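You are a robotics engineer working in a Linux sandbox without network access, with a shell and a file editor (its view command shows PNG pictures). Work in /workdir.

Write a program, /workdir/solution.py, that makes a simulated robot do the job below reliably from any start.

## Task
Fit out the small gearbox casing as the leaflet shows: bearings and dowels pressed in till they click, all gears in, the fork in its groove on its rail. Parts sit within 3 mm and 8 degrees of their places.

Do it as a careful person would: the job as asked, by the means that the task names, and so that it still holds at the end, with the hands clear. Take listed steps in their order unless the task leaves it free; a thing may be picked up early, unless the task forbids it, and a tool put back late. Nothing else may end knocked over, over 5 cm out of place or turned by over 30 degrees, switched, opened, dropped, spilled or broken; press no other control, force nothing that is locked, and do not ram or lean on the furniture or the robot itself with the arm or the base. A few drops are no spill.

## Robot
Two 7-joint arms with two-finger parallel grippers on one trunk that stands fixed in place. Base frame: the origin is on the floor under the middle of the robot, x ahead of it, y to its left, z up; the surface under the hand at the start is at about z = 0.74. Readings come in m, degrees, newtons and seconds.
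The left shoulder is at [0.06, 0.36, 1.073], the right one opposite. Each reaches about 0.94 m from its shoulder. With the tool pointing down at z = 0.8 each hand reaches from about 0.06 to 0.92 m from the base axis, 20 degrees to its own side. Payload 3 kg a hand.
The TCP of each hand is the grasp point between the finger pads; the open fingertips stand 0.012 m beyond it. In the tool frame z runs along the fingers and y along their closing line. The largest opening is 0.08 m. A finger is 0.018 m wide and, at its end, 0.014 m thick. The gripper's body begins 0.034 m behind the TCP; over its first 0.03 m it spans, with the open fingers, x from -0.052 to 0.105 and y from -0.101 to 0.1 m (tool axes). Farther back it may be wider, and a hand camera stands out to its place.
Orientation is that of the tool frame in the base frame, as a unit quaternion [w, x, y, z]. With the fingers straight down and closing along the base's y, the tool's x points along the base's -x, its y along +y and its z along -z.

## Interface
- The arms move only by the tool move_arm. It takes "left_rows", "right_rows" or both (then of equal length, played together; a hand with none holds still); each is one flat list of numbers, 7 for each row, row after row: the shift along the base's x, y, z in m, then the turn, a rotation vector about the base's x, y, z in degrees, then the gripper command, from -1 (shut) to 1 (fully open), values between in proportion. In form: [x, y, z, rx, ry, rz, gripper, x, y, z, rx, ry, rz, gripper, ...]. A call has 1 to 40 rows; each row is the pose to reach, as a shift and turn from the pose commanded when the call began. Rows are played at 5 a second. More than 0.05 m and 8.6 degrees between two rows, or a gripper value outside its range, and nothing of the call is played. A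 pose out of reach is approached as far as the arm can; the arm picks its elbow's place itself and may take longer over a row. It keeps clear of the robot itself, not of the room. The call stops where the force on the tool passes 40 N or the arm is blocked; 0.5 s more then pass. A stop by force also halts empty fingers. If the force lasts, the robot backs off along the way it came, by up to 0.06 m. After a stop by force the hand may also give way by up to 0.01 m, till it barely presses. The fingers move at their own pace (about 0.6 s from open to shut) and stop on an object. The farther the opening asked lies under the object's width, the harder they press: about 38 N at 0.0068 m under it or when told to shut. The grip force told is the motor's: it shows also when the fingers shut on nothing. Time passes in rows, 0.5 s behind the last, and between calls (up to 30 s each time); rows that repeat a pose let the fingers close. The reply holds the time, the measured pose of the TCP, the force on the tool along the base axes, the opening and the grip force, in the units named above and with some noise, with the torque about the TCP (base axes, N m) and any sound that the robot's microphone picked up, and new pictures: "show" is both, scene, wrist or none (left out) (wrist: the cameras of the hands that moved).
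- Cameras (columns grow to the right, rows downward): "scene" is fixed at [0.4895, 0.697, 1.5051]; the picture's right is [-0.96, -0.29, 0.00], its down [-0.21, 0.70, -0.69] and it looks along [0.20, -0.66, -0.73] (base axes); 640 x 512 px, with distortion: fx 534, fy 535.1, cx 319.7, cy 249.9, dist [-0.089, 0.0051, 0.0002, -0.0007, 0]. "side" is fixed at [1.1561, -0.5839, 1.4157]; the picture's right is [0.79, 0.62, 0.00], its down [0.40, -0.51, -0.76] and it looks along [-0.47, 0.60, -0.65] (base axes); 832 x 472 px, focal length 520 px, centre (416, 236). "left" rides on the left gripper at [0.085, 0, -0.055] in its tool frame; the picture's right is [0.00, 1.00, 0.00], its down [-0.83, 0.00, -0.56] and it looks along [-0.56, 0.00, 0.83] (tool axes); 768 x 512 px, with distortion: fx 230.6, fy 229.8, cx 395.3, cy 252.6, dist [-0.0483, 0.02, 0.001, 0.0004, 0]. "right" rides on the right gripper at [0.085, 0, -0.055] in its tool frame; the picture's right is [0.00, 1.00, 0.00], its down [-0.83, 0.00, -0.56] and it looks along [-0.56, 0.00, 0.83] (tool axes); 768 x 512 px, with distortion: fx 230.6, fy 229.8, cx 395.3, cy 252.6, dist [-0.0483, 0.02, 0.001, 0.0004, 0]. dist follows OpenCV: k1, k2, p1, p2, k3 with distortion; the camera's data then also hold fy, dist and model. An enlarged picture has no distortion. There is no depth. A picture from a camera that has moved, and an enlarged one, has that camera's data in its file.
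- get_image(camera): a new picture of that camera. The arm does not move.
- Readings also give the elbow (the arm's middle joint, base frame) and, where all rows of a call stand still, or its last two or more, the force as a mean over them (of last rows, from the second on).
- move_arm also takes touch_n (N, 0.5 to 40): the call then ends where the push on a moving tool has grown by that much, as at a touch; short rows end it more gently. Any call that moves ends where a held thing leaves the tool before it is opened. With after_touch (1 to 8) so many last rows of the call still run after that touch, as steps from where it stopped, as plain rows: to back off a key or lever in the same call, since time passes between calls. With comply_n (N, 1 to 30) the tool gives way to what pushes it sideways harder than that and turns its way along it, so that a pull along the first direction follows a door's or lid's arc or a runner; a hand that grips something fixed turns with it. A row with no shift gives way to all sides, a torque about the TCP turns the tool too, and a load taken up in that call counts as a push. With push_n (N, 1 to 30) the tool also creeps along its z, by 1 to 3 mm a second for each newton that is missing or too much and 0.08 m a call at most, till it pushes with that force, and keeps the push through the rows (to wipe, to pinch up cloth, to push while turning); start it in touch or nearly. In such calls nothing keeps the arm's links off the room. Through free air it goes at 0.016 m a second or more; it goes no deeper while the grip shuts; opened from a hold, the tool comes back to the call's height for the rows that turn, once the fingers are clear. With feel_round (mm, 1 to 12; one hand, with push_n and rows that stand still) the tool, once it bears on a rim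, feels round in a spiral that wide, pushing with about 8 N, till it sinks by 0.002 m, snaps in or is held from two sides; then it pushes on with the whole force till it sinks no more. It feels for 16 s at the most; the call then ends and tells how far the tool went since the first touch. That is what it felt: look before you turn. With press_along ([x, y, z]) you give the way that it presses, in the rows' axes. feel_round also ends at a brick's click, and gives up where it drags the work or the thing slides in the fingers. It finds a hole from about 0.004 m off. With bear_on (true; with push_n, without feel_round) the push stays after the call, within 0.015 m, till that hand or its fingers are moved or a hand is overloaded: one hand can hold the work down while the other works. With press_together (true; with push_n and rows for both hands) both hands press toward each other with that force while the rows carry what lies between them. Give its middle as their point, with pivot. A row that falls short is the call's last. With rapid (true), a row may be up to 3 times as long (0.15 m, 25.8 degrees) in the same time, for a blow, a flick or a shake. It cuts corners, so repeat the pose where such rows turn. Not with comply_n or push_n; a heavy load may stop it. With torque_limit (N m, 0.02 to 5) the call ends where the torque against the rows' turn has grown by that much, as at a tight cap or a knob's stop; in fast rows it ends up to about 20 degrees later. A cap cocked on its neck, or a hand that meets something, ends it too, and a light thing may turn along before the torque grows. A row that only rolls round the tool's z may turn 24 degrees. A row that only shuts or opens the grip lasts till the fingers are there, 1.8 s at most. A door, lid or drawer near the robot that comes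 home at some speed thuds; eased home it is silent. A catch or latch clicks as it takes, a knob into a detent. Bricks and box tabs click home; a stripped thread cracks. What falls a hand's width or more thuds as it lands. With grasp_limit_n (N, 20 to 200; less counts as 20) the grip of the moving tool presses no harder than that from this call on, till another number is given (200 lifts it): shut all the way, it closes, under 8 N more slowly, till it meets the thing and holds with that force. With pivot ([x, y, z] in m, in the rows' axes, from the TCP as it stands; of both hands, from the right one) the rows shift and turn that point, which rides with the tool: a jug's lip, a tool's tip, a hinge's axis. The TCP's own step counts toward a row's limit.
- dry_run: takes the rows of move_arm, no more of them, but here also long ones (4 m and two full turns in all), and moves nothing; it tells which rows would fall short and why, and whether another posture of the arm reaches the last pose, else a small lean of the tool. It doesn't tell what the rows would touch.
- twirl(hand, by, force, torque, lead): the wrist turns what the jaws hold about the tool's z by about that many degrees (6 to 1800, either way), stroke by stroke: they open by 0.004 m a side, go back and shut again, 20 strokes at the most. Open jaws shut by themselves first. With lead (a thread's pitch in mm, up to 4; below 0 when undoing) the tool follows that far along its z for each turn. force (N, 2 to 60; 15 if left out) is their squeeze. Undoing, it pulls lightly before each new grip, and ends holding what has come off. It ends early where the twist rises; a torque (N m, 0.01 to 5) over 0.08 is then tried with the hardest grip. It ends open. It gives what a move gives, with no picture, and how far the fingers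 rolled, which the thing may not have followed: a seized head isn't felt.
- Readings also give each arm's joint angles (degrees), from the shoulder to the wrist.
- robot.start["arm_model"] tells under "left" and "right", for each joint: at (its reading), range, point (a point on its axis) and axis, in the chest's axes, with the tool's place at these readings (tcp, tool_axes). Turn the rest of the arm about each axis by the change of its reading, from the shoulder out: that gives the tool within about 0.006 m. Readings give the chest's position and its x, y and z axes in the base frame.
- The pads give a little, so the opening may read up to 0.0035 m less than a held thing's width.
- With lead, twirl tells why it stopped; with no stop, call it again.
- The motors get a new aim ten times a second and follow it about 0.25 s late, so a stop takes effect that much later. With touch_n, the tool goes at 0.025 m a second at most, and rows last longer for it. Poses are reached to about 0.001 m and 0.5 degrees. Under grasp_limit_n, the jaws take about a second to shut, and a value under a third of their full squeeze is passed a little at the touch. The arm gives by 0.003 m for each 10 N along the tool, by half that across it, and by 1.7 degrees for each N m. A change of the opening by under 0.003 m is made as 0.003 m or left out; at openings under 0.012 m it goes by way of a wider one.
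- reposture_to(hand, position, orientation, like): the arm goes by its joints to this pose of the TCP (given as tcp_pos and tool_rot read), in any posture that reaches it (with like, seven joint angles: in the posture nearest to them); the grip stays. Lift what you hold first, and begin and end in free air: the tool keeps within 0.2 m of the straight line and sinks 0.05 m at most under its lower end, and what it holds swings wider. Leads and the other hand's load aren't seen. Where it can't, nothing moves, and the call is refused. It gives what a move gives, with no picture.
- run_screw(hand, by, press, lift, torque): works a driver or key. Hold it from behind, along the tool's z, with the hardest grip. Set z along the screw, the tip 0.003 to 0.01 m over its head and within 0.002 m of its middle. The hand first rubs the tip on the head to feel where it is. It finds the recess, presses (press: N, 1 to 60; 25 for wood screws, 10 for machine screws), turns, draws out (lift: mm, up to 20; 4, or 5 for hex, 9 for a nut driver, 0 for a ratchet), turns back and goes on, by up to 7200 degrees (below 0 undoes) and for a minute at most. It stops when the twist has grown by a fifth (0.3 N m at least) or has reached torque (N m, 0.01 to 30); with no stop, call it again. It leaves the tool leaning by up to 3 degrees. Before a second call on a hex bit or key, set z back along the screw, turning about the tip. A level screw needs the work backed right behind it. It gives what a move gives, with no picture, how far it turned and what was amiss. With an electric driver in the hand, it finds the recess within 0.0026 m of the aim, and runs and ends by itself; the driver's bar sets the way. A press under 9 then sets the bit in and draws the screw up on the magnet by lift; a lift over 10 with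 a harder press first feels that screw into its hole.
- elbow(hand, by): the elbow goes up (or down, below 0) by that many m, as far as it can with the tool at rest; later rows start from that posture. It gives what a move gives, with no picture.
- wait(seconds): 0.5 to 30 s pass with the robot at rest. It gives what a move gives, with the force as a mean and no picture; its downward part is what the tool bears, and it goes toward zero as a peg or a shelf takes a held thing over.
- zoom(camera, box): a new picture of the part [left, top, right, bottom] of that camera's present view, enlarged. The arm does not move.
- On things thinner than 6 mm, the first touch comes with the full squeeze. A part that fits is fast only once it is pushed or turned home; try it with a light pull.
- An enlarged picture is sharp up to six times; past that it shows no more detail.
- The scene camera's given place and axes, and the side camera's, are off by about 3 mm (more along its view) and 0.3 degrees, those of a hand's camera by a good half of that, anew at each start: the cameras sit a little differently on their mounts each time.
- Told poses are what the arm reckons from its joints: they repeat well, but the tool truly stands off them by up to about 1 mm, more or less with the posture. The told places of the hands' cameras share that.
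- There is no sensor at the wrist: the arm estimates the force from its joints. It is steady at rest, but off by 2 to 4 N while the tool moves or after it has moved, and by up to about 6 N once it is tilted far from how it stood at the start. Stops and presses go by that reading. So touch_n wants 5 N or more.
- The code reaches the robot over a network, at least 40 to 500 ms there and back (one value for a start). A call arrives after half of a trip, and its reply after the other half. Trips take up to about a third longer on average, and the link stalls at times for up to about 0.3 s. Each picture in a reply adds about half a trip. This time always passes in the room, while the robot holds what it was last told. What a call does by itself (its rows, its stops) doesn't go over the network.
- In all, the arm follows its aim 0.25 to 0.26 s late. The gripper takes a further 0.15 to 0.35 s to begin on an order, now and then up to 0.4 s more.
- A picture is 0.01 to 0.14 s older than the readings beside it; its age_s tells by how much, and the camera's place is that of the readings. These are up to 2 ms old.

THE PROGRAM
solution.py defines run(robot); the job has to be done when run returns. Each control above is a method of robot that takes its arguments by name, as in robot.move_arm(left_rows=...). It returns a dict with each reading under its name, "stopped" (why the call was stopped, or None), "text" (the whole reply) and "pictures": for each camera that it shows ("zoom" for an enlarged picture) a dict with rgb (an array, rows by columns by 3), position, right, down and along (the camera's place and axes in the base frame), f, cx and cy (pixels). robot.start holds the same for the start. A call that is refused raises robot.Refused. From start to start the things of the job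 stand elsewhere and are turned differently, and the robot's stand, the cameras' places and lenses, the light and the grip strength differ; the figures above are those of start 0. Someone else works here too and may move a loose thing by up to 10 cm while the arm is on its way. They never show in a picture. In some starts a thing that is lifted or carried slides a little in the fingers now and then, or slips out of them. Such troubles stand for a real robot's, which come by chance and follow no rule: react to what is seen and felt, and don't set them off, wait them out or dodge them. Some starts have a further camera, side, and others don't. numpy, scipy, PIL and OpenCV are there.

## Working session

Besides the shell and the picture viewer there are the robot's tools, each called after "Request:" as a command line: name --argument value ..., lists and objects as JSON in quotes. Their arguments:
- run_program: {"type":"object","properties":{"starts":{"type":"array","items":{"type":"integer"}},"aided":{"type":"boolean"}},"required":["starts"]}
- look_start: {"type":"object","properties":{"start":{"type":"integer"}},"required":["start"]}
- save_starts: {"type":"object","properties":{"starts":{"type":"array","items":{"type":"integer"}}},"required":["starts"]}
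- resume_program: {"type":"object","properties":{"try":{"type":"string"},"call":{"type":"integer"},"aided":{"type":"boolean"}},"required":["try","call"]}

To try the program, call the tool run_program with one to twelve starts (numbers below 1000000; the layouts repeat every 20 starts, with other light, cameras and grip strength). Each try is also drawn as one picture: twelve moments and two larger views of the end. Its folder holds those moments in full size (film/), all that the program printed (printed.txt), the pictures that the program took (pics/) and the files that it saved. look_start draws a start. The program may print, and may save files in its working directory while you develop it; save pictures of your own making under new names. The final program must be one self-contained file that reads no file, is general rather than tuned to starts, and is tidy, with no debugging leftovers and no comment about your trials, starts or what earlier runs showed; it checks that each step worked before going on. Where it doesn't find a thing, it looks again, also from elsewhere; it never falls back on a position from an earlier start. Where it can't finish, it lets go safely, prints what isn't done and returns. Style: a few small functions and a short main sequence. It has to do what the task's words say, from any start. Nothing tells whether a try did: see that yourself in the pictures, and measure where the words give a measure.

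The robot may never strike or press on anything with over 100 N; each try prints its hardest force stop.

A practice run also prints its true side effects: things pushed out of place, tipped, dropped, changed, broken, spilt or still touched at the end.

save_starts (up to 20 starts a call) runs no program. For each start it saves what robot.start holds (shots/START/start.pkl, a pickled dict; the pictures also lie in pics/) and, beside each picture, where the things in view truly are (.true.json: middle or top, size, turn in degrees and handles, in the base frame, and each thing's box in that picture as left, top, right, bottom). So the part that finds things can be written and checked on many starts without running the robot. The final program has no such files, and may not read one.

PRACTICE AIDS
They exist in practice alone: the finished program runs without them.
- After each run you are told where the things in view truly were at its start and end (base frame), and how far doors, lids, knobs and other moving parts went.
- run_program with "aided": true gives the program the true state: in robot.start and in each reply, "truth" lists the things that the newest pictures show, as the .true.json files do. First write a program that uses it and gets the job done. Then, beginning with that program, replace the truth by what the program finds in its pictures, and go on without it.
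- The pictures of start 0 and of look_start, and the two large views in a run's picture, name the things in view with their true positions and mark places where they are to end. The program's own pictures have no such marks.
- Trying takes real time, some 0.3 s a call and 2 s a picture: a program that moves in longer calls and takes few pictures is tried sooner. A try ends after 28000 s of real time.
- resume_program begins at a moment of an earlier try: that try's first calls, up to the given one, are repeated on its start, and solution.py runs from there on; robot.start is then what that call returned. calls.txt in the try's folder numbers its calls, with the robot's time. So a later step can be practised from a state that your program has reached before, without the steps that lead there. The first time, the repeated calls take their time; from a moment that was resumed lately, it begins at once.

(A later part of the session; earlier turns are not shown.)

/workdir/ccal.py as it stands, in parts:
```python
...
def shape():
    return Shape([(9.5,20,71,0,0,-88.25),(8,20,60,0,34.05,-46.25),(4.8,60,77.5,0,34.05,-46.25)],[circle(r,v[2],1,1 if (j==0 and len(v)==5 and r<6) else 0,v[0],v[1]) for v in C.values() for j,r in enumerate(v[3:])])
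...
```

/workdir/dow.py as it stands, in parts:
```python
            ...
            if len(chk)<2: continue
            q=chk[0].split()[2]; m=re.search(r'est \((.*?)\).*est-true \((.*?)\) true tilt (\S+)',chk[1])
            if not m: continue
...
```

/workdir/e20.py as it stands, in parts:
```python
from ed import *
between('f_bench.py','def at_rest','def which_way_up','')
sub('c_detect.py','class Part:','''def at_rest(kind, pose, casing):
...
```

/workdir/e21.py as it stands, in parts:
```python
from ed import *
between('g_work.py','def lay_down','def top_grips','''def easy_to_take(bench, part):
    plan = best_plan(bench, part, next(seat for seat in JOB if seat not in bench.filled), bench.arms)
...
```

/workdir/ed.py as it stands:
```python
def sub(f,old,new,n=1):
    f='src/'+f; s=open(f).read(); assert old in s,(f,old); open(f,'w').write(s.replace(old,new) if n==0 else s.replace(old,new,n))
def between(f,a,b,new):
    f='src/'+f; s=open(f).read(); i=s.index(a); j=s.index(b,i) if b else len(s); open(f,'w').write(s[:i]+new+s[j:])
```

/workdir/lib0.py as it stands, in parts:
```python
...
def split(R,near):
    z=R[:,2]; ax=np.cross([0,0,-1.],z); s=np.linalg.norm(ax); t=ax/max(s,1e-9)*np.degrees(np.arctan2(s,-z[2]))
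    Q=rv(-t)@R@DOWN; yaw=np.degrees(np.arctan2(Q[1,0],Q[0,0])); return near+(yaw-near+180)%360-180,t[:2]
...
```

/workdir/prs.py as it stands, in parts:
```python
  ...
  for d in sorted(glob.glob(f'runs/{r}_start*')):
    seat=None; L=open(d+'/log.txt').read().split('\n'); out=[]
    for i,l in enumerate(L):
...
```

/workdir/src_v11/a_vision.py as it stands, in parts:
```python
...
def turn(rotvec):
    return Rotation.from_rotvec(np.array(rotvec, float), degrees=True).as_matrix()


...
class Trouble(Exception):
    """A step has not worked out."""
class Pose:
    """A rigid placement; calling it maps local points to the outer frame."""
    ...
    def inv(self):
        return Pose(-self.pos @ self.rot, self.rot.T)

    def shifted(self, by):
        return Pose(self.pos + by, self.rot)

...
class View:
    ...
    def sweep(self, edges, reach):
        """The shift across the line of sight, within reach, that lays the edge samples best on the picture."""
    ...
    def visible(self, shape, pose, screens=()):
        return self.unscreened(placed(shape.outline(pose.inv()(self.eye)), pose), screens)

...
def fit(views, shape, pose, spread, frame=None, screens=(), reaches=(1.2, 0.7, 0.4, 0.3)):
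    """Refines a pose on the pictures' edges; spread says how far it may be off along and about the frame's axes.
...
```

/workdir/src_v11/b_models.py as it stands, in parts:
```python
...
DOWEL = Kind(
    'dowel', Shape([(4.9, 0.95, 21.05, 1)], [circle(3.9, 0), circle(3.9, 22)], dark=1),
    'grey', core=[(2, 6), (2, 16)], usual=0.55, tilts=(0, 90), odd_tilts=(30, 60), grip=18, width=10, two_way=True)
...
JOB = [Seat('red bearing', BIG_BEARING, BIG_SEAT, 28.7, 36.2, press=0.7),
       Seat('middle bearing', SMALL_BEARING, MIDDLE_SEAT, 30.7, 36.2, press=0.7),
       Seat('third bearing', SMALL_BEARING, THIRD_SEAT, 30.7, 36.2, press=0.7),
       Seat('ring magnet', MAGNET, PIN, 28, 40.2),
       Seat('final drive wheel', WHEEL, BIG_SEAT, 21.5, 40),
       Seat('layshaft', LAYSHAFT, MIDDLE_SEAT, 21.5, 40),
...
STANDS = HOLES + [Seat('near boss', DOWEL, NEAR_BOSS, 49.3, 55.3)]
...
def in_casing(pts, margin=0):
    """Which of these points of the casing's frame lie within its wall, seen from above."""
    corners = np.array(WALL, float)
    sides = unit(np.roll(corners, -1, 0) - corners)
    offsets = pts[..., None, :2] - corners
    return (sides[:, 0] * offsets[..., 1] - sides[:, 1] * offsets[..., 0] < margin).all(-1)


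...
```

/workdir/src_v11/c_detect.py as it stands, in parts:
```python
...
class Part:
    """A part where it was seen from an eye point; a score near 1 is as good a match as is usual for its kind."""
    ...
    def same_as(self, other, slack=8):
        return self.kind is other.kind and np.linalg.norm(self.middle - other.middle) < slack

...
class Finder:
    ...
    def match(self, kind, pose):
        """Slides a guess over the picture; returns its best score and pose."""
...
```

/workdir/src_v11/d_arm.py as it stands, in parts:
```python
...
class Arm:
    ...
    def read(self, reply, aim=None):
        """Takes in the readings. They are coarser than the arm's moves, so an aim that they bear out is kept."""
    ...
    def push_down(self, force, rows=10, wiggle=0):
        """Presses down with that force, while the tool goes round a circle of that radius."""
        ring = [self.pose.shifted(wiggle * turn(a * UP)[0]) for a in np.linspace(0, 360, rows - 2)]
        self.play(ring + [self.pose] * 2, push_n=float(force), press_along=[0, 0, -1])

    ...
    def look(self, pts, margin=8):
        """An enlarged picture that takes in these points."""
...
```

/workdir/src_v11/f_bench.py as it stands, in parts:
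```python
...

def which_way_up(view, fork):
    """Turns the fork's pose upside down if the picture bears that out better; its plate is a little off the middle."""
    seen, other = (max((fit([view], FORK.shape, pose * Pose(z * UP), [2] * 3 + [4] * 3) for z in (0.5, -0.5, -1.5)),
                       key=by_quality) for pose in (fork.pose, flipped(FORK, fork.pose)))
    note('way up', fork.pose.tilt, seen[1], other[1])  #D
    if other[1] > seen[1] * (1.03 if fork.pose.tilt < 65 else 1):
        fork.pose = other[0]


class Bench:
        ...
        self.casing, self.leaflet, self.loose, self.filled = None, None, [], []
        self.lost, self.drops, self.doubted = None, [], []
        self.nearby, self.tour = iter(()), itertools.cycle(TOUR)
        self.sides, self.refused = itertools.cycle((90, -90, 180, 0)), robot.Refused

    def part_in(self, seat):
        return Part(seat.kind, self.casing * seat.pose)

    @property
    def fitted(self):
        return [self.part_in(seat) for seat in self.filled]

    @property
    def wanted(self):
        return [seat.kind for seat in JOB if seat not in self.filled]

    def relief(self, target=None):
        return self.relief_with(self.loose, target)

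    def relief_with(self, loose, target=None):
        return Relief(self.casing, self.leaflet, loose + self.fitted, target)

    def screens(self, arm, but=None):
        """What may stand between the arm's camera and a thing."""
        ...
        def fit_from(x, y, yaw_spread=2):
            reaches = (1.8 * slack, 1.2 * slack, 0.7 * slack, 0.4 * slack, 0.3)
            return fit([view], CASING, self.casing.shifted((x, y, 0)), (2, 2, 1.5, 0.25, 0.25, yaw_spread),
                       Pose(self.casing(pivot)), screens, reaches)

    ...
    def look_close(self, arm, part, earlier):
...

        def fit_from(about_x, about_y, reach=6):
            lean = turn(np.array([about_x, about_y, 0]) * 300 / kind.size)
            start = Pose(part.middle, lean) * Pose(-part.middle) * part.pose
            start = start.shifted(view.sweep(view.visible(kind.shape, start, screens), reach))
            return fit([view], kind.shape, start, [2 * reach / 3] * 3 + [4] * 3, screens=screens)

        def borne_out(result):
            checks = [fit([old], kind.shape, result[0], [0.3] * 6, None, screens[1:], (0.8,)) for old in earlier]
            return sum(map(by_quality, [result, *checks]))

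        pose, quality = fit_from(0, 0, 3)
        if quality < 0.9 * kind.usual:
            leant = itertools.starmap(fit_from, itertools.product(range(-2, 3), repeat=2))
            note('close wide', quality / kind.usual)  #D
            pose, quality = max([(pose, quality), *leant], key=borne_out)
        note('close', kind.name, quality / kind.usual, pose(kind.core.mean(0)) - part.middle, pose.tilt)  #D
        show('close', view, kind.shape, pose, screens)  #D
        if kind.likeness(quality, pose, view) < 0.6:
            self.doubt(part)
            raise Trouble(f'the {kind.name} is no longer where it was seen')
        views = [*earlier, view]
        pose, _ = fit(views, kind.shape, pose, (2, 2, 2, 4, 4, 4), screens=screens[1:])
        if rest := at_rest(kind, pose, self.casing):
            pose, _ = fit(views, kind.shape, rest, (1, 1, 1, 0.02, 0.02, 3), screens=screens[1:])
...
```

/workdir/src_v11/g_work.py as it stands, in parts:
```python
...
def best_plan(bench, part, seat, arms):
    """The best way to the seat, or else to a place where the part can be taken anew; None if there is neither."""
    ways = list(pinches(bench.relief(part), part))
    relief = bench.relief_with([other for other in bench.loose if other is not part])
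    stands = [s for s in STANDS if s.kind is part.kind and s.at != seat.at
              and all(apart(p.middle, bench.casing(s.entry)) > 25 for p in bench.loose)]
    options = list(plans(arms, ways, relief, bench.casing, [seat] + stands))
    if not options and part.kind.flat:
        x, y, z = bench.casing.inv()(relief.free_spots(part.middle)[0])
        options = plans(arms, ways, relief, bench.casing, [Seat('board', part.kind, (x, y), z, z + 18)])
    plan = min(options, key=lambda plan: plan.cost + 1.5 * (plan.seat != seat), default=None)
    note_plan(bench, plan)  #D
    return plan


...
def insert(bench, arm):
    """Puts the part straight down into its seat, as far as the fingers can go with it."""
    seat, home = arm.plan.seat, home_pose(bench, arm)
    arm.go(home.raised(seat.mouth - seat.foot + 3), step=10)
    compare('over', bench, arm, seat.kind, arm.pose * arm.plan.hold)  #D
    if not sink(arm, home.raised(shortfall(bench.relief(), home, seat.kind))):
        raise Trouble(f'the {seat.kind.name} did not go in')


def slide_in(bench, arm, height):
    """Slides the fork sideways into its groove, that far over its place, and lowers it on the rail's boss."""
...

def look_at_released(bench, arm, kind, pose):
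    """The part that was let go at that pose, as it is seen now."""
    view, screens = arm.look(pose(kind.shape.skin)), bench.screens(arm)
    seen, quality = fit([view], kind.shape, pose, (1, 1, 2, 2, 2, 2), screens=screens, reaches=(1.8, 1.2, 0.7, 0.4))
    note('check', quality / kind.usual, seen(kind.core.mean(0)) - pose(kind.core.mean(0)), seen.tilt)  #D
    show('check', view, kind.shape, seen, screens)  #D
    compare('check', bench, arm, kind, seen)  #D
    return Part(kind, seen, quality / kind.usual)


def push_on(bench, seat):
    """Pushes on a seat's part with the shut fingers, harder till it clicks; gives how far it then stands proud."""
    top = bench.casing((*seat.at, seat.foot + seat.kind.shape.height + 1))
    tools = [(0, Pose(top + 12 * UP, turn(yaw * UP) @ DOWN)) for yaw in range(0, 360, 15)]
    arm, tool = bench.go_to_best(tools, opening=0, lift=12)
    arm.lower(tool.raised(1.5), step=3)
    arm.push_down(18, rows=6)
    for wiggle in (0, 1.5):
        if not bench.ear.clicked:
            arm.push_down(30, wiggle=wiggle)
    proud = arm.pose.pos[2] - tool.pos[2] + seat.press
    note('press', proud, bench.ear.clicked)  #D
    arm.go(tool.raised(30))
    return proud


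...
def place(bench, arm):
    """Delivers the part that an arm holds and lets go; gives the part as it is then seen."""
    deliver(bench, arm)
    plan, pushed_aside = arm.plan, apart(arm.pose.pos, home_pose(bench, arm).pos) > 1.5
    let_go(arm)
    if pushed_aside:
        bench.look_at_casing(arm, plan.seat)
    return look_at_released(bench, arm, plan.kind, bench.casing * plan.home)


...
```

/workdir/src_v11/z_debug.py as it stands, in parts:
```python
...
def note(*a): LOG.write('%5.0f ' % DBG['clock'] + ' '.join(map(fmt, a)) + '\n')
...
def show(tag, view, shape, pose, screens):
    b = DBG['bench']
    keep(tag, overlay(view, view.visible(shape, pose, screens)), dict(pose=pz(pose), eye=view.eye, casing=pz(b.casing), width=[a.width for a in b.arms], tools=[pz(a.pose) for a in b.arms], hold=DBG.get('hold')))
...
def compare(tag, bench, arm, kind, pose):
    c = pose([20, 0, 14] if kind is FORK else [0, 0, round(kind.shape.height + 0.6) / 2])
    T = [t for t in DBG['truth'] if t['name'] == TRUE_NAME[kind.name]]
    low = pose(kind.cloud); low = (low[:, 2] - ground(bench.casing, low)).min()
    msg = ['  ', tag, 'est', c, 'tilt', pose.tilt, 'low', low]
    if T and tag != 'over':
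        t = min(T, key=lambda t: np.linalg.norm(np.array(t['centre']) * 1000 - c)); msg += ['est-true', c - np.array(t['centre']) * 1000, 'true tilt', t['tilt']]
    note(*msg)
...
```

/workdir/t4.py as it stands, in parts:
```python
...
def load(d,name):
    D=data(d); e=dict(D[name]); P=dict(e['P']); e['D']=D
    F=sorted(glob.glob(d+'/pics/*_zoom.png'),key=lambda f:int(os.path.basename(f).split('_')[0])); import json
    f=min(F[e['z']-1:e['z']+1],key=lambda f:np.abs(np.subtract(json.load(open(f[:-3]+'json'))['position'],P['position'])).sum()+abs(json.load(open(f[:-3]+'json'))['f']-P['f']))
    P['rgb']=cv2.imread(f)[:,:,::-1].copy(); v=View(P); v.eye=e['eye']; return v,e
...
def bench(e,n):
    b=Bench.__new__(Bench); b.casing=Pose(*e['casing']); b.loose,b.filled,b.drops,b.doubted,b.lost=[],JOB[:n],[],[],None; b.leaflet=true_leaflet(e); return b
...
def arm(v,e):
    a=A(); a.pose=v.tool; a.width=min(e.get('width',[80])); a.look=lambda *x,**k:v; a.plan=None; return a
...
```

```bash
cd /workdir; cat > e22.py <<'E'
from ed import *
sub('g_work.py','''        raise Trouble(f'the {seat.kind.name} did not go in')
''','''        raise Trouble(f'the {seat.kind.name} did not go in')
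    if seat.kind is DOWEL and seat.press:
        arm.push_down(17, rows=6)
''')
between('g_work.py','def look_at_released','def push_on','''def look_at_released(bench, arm, part):
    """The part that was let go at its pose, as it is seen now."""
    kind = part.kind
    view, screens = arm.look(part.pose(kind.shape.skin)), bench.screens(arm)
    pose, quality = fit([view], kind.shape, part.pose, (1, 1, 2, 2, 2, 2), None, screens, (1.8, 1.2, 0.7, 0.4))
    if quality < 0.65 * kind.usual:
        leant = [result for result in leaning_fits(view, part, screens) if result[1] > 0.9 * kind.usual]
        pose, quality = max([(pose, quality), *leant], key=by_quality)
    note('check', quality / kind.usual, pose(kind.core.mean(0)) - part.middle, pose.tilt)  #D
    show('check', view, kind.shape, pose, screens)  #D
    compare('check', bench, arm, kind, pose)  #D
    return Part(kind, pose, quality / kind.usual)


''')
sub('g_work.py','look_at_released(bench, arm, plan.kind, bench.casing * plan.home)','look_at_released(bench, arm, Part(plan.kind, bench.casing * plan.home))')
sub('f_bench.py','def which_way_up','''def leaning_fits(view, part, screens, steps=2, reach=6):
    """Fits of a part from starts that lean so many steps to each side and are shifted up to that far."""
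    kind = part.kind
    for about in itertools.product(range(-steps, steps + 1), repeat=2):
        start = Pose(part.middle, turn(np.append(about, 0) * 300 / kind.size)) * Pose(-part.middle) * part.pose
        start = start.shifted(view.sweep(view.visible(kind.shape, start, screens), reach))
        yield fit([view], kind.shape, start, [2 * reach / 3] * 3 + [4] * 3, screens=screens)


def which_way_up''')
between('f_bench.py','        def fit_from(about_x, about_y, reach=6)','        def borne_out','')
between('f_bench.py','        pose, quality = fit_from(0, 0, 3)',"        note('close', kind.name",'''        pose, quality = next(leaning_fits(view, part, screens, steps=0, reach=3))
        if quality < 0.9 * kind.usual:
            starts = [part] + [drop for drop in self.drops[-1:] if drop.same_as(part, 15)]
            leant = [result for start in starts for result in leaning_fits(view, start, screens)]
            note('close wide', quality / kind.usual)  #D
            pose, quality = max([(pose, quality), *leant], key=borne_out)
''')
sub('f_bench.py','''    def relief(self, target=None):
        return self.relief_with(self.loose, target)
''','''    @property
    def obstacles(self):
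        """The loose parts but for faint sightings at the casing, which has many forms that mimic a part."""
        return [p for p in self.loose if p.score > 0.8 or not in_casing(self.casing.inv()(p.middle), 25)]

    def relief(self, target=None):
        return self.relief_with(self.obstacles, target)
''')
sub('g_work.py','[other for other in bench.loose if other is not part])\n    stands','[other for other in bench.obstacles if other is not part])\n    stands')
sub('g_work.py','> 25 for p in bench.loose)]','> 25 for p in bench.obstacles)]')
E
python e22.py; python build.py; export OMP_NUM_THREADS=1 OPENBLAS_NUM_THREADS=1; cat > t24.py <<'E'
from t10 import *
S.note=lambda *a: print('   ',*map(S.fmt,a))
for d in sorted(glob.glob('runs/03[167]_start*')):
    L=open(d+'/log.txt').read().split('\n'); n=0
    for i,l in enumerate(L):
        if '=====' in l: n=[s.name for s in JOB].index(l.split('===== ')[1].strip())
        if re.match(r' *\d+ check ',l) and float(l.split()[2])<0.65:
            name=L[i+1].split()[2]; v,e=load(d,name); b=bench(e,n); a=arm(v,e); a.width=[w for w,t in zip(e['width'],e['tools']) if np.linalg.norm(t[0]-v.tool.pos)<1][0]
            print(d,JOB[n].name,l[5:],L[i+2].split('est-true')[-1])
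            seat=min([s for s in JOB+STANDS if s.kind is JOB[n].kind],key=lambda s:np.linalg.norm(b.casing(s.entry)-e['pose'][0]))
            p=look_at_released(b,a,Part(seat.kind,b.casing*seat.pose))
E
python t24.py
```

```text
2070 lines
runs/031_start187 far dowel  check 0.58 (-0.55 0.17 -0.58) 0.51  (-1.05 2.26 -3.29) true tilt 169.00
    check 0.91 (3.70 -4.26 0.70) 14.34
runs/031_start187 near dowel  check 0.38 (-0.02 0.12 -0.08) 0.26  (0.81 4.10 -4.27) true tilt 161.00
    check 1.08 (0.25 -3.66 4.96) 19.26
runs/031_start210 far dowel  check 0.61 (0.31 -0.08 0.56) 0.82  (2.69 0.54 -1.86) true tilt 11.00
    check 0.66 (0.45 -0.10 0.54) 0.17
runs/031_start219 far dowel  check 0.54 (-0.12 -0.37 0.62) 0.51  (2.36 0.28 -1.99) true tilt 168.00
    check 1.14 (-3.93 -2.39 1.60) 12.05
runs/036_start170 far dowel  check 0.29 (-0.17 -0.58 0.86) 0.79  (0.96 0.45 -1.70) true tilt 170.00
    check 1.07 (-0.06 -1.76 2.70) 10.61
runs/036_start175 far dowel  check 0.58 (-0.58 0.97 -2.19) 0.17  (1.81 1.63 -4.50) true tilt 10.00
    check 1.05 (-1.42 0.28 3.50) 10.47
runs/037_start220 far dowel  check 0.45 (-0.88 0.85 -1.56) 0.61  (2.48 1.54 -3.89) true tilt 12.00
    check 1.03 (-1.90 0.30 3.52) 12.20
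runs/037_start222 far dowel  check 0.57 (0.72 -0.02 -1.16) 0.16  (0.69 1.45 -3.18) true tilt 9.00
    check 0.99 (0.25 -0.78 3.93) 9.37
runs/037_start222 far dowel  check 0.63 (-0.64 1.03 -1.76) 0.38  (-1.58 -0.09 -3.43) true tilt 10.00
    check 1.04 (1.17 2.17 3.02) 8.39
```

```bash
cd /workdir; awk '/===== layshaft/{n++} /===== reverse/{exit} n>=1' runs/037_start228/log.txt | grep -v "refit\|pic \|hold" | cut -c1-210 | head -90
```

```text
  337 ===== layshaft
  339 seen drive shaft 1.37 (25.9 259.5 87.9) t0; layshaft 1.06 (76.4 173.3 57.7) t6
  339 plan 0.5 l pick(y-1 t4) place(y0 t10) -> layshaft contact 16.0
  342 close wide 0.67
  342 close layshaft 0.78 (-0.82 0.38 1.30) 6.94
  342    part est (699.2 179.3 790.9) tilt 6.70 low -19.31 est-true (0.22 0.27 -0.10) true tilt 6.00
  342 plan 0.4 l pick(y-1 t3) place(y0 t10) -> layshaft contact 16.0
  347    mv l 6 touch_n at (703.9 178.9 822.8) err (0.90 -0.30 -0.33) 0.00 F (-0.50 0.00 0.50) w 19.90 g 0.10 q [-3,41,21,101,-23,39,29] 
  351    mv l 15  at (667.4 96.5 920.7) err (40.5 91.3 25.4) 3.66 F (-0.90 2.90 -1.20) w 0.00 g 32.70 q [1,29,26,106,-22,44,38] heard: thud | stopped in row 9 (left hand): the held thing left the tool; the comm
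  351 !! again: the hand was stopped on its way
  351 !! the hand was stopped on its way
  354 ===== layshaft
  356 seen layshaft 0.97 (49.7 121.0 57.6) t10; layshaft 0.66 (44.7 -32.5 46.4) t64
  388 seen layshaft 1.03 (50.6 120.9 55.8) t10
  388 plan 0.5 l pick(y40 t0) place(y45 t10) -> layshaft contact 16.0
  392 close wide 0.79
  392 close layshaft 0.81 (0.01 0.33 1.15) 9.52
  392    part est (677.7 126.0 789.8) tilt 9.81 low -0.49 est-true (0.71 0.02 -0.17) true tilt 10.00
  392 plan 0.4 l pick(y38 t0) place(y45 t10) -> layshaft contact 16.0
  399    mv l 6 touch_n at (673.4 122.6 821.9) err (-0.16 0.75 -0.16) 0.00 F (0.60 0.30 1.10) w 20.60 g 0.00 q [6,40,17,102,-15,41,69] 
  403    mv l 13  at (665.4 103.7 920.4) err (39.5 99.8 25.0) 9.89 F (0.50 1.50 -0.60) w 0.00 g 29.10 q [5,30,19,101,-10,51,68] stopped in row 6 (left hand): the held thing left the tool; the commanded pose is 
  403 !! again: the hand was stopped on its way
  403 !! the hand was stopped on its way
  406 ===== layshaft
  408 seen layshaft 1.08 (51.6 121.9 52.0) t36
  440 seen layshaft 1.10 (51.7 121.7 51.8) t36
  440 plan 1.1 l pick(y23 t16) place(y15 t20) -> layshaft contact 16.5
  443 close wide 0.77
  443 close layshaft 0.77 (0.05 0.29 0.67) 36.23
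  443    part est (672.5 123.2 786.8) tilt 36.28 low 0.88 est-true (-0.45 -0.77 1.81) true tilt 35.00
  443 plan 1.0 l pick(y23 t16) place(y15 t20) -> layshaft contact 16.5
  449    mv l 6 touch_n at (690.2 130.8 813.0) err (0.09 -0.20 0.10) 0.00 F (1.70 -0.70 1.00) w 19.60 g 0.10 q [1,50,21,85,-7,60,44] 
  453    mv l 14  at (684.4 116.9 920.0) err (58.5 113.1 24.6) 33.16 F (-0.10 1.30 -1.30) w 0.00 g 32.40 q [1,38,23,89,-5,65,45] stopped in row 6 (left hand): the held thing left the tool; the commanded pose is
  453 !! again: the hand was stopped on its way
  453 !! the hand was stopped on its way
  456 ===== layshaft
  458 seen layshaft 0.96 (115.9 115.1 27.5) t74
  491 seen layshaft 1.20 (117.0 115.8 26.7) t73
  491 plan 2.6 l pick(y-198 t3) place(y-165 t70) -> layshaft contact 13.0
  500 close wide 0.80
  500 close layshaft 0.85 (-1.93 -0.84 1.73) 76.06
  500    part est (733.6 120.5 767.2) tilt 75.87 low -0.43 est-true (-0.36 -0.46 0.24) true tilt 75.00
  500 plan 2.1 l pick(y-195 t6) place(y-165 t70) -> layshaft contact 13.0
  505    mv l 6 touch_n at (764.0 112.1 775.2) err (0.19 0.45 -0.38) 0.00 F (-0.70 0.30 1.10) w 20.60 g 0.00 q [-6,72,44,61,-45,68,-159] 
  509    mv l 18  at (764.2 112.9 897.5) err (138.2 109.2 -17.3) 80.61 F (1.10 1.50 -0.50) w 0.00 g 28.50 q [-8,61,47,63,-41,77,-160] stopped in row 5 (left hand): the held thing left the tool; the commanded po
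  509 !! again: the hand was stopped on its way
  509 !! the hand was stopped on its way
  512 ===== layshaft
  519 seen layshaft 1.14 (117.7 28.1 25.5) t132; layshaft 0.81 (223.1 23.7 46.2) t18; layshaft 0.75 (211.3 -49.9 41.3) t35; layshaft 0.67 (228.3 65.1 29.0) t92; layshaft 0.65 (45.3 48.6 60.4) t32
  551 seen layshaft 1.07 (117.8 27.3 24.0) t131; layshaft 0.77 (207.5 -55.0 42.2) t36
  551 plan none
  554 close wide 0.71
  554 close layshaft 0.75 (0.75 0.45 -0.56) 128.57
  554    part est (749.6 27.4 770.4) tilt 129.54 low -3.65 est-true (1.57 -0.63 0.41) true tilt 133.00
  554 turn over 129.54
  562    mv l 6 touch_n at (769.8 15.8 790.8) err (-0.09 0.99 0.61) 0.00 F (-0.60 0.60 0.80) w 18.90 g 0.10 q [10,61,21,75,-27,32,7] 
  563 lay 540.00 (476.4 -10.0 767.7 40.0 -24.7 -121.7) 0.00 (495.6 21.1 780.1)
  572    mv l 6 touch_n at (476.4 -10.0 767.7) err (0.24 -0.06 0.82) 0.00 F (0.90 0.20 1.00) w 10.90 g 42.20 q [37,44,18,106,-61,71,-27] 
  578 ===== layshaft
  583 seen layshaft 1.04 (-134.7 12.8 39.8) t62
  583 plan 1.9 l pick(y-120 t12) place(y-120 t50) -> layshaft contact 14.5
  593 close layshaft 0.90 (0.70 0.29 -1.39) 61.13
  593    part est (487.8 10.9 774.6) tilt 60.90 low -0.77 est-true (-0.21 -1.11 -0.43) true tilt 61.00
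  593 plan 1.5 l pick(y-120 t11) place(y-120 t50) -> layshaft contact 14.5
  598    mv l 6 touch_n at (501.9 35.5 790.4) err (0.41 -0.05 -0.07) 0.00 F (0.70 0.40 2.50) w 20.30 g 0.10 q [-6,37,37,126,-24,26,-73] 
  603    hand est (625.5 3.71 862.6) tilt 0.54 low 64.85 est-true (0.54 -0.29 -0.43) true tilt 1.00
  608    mv l 8 touch_n at (626.4 4.99 860.6) err (0.45 -0.11 -0.02) 0.00 F (0.40 0.60 -3.20) w 13.60 g 41.80 q [30,47,18,87,-63,79,-44] 
  608    hand est (626.3 4.71 828.0) tilt 0.11 low 29.88 est-true (0.32 -0.29 -1.04) true tilt 0.00
  610    over est (625.8 4.28 821.0) tilt 0.00 low 23.00
  613    mv l 12 touch_n at (626.0 4.72 832.6) err (-0.34 -0.25 0.61) 0.00 F (0.20 -0.70 -2.50) w 13.60 g 42.40 q [30,49,18,86,-64,78,-43] 
  613 depth (0.00 0.00 0.00)
  616 check 1.15 (0.27 -0.14 -0.34) 0.79
  616    check est (626.0 4.18 799.2) tilt 0.79 low 1.09 est-true (0.98 0.18 0.20) true tilt 0.00
```

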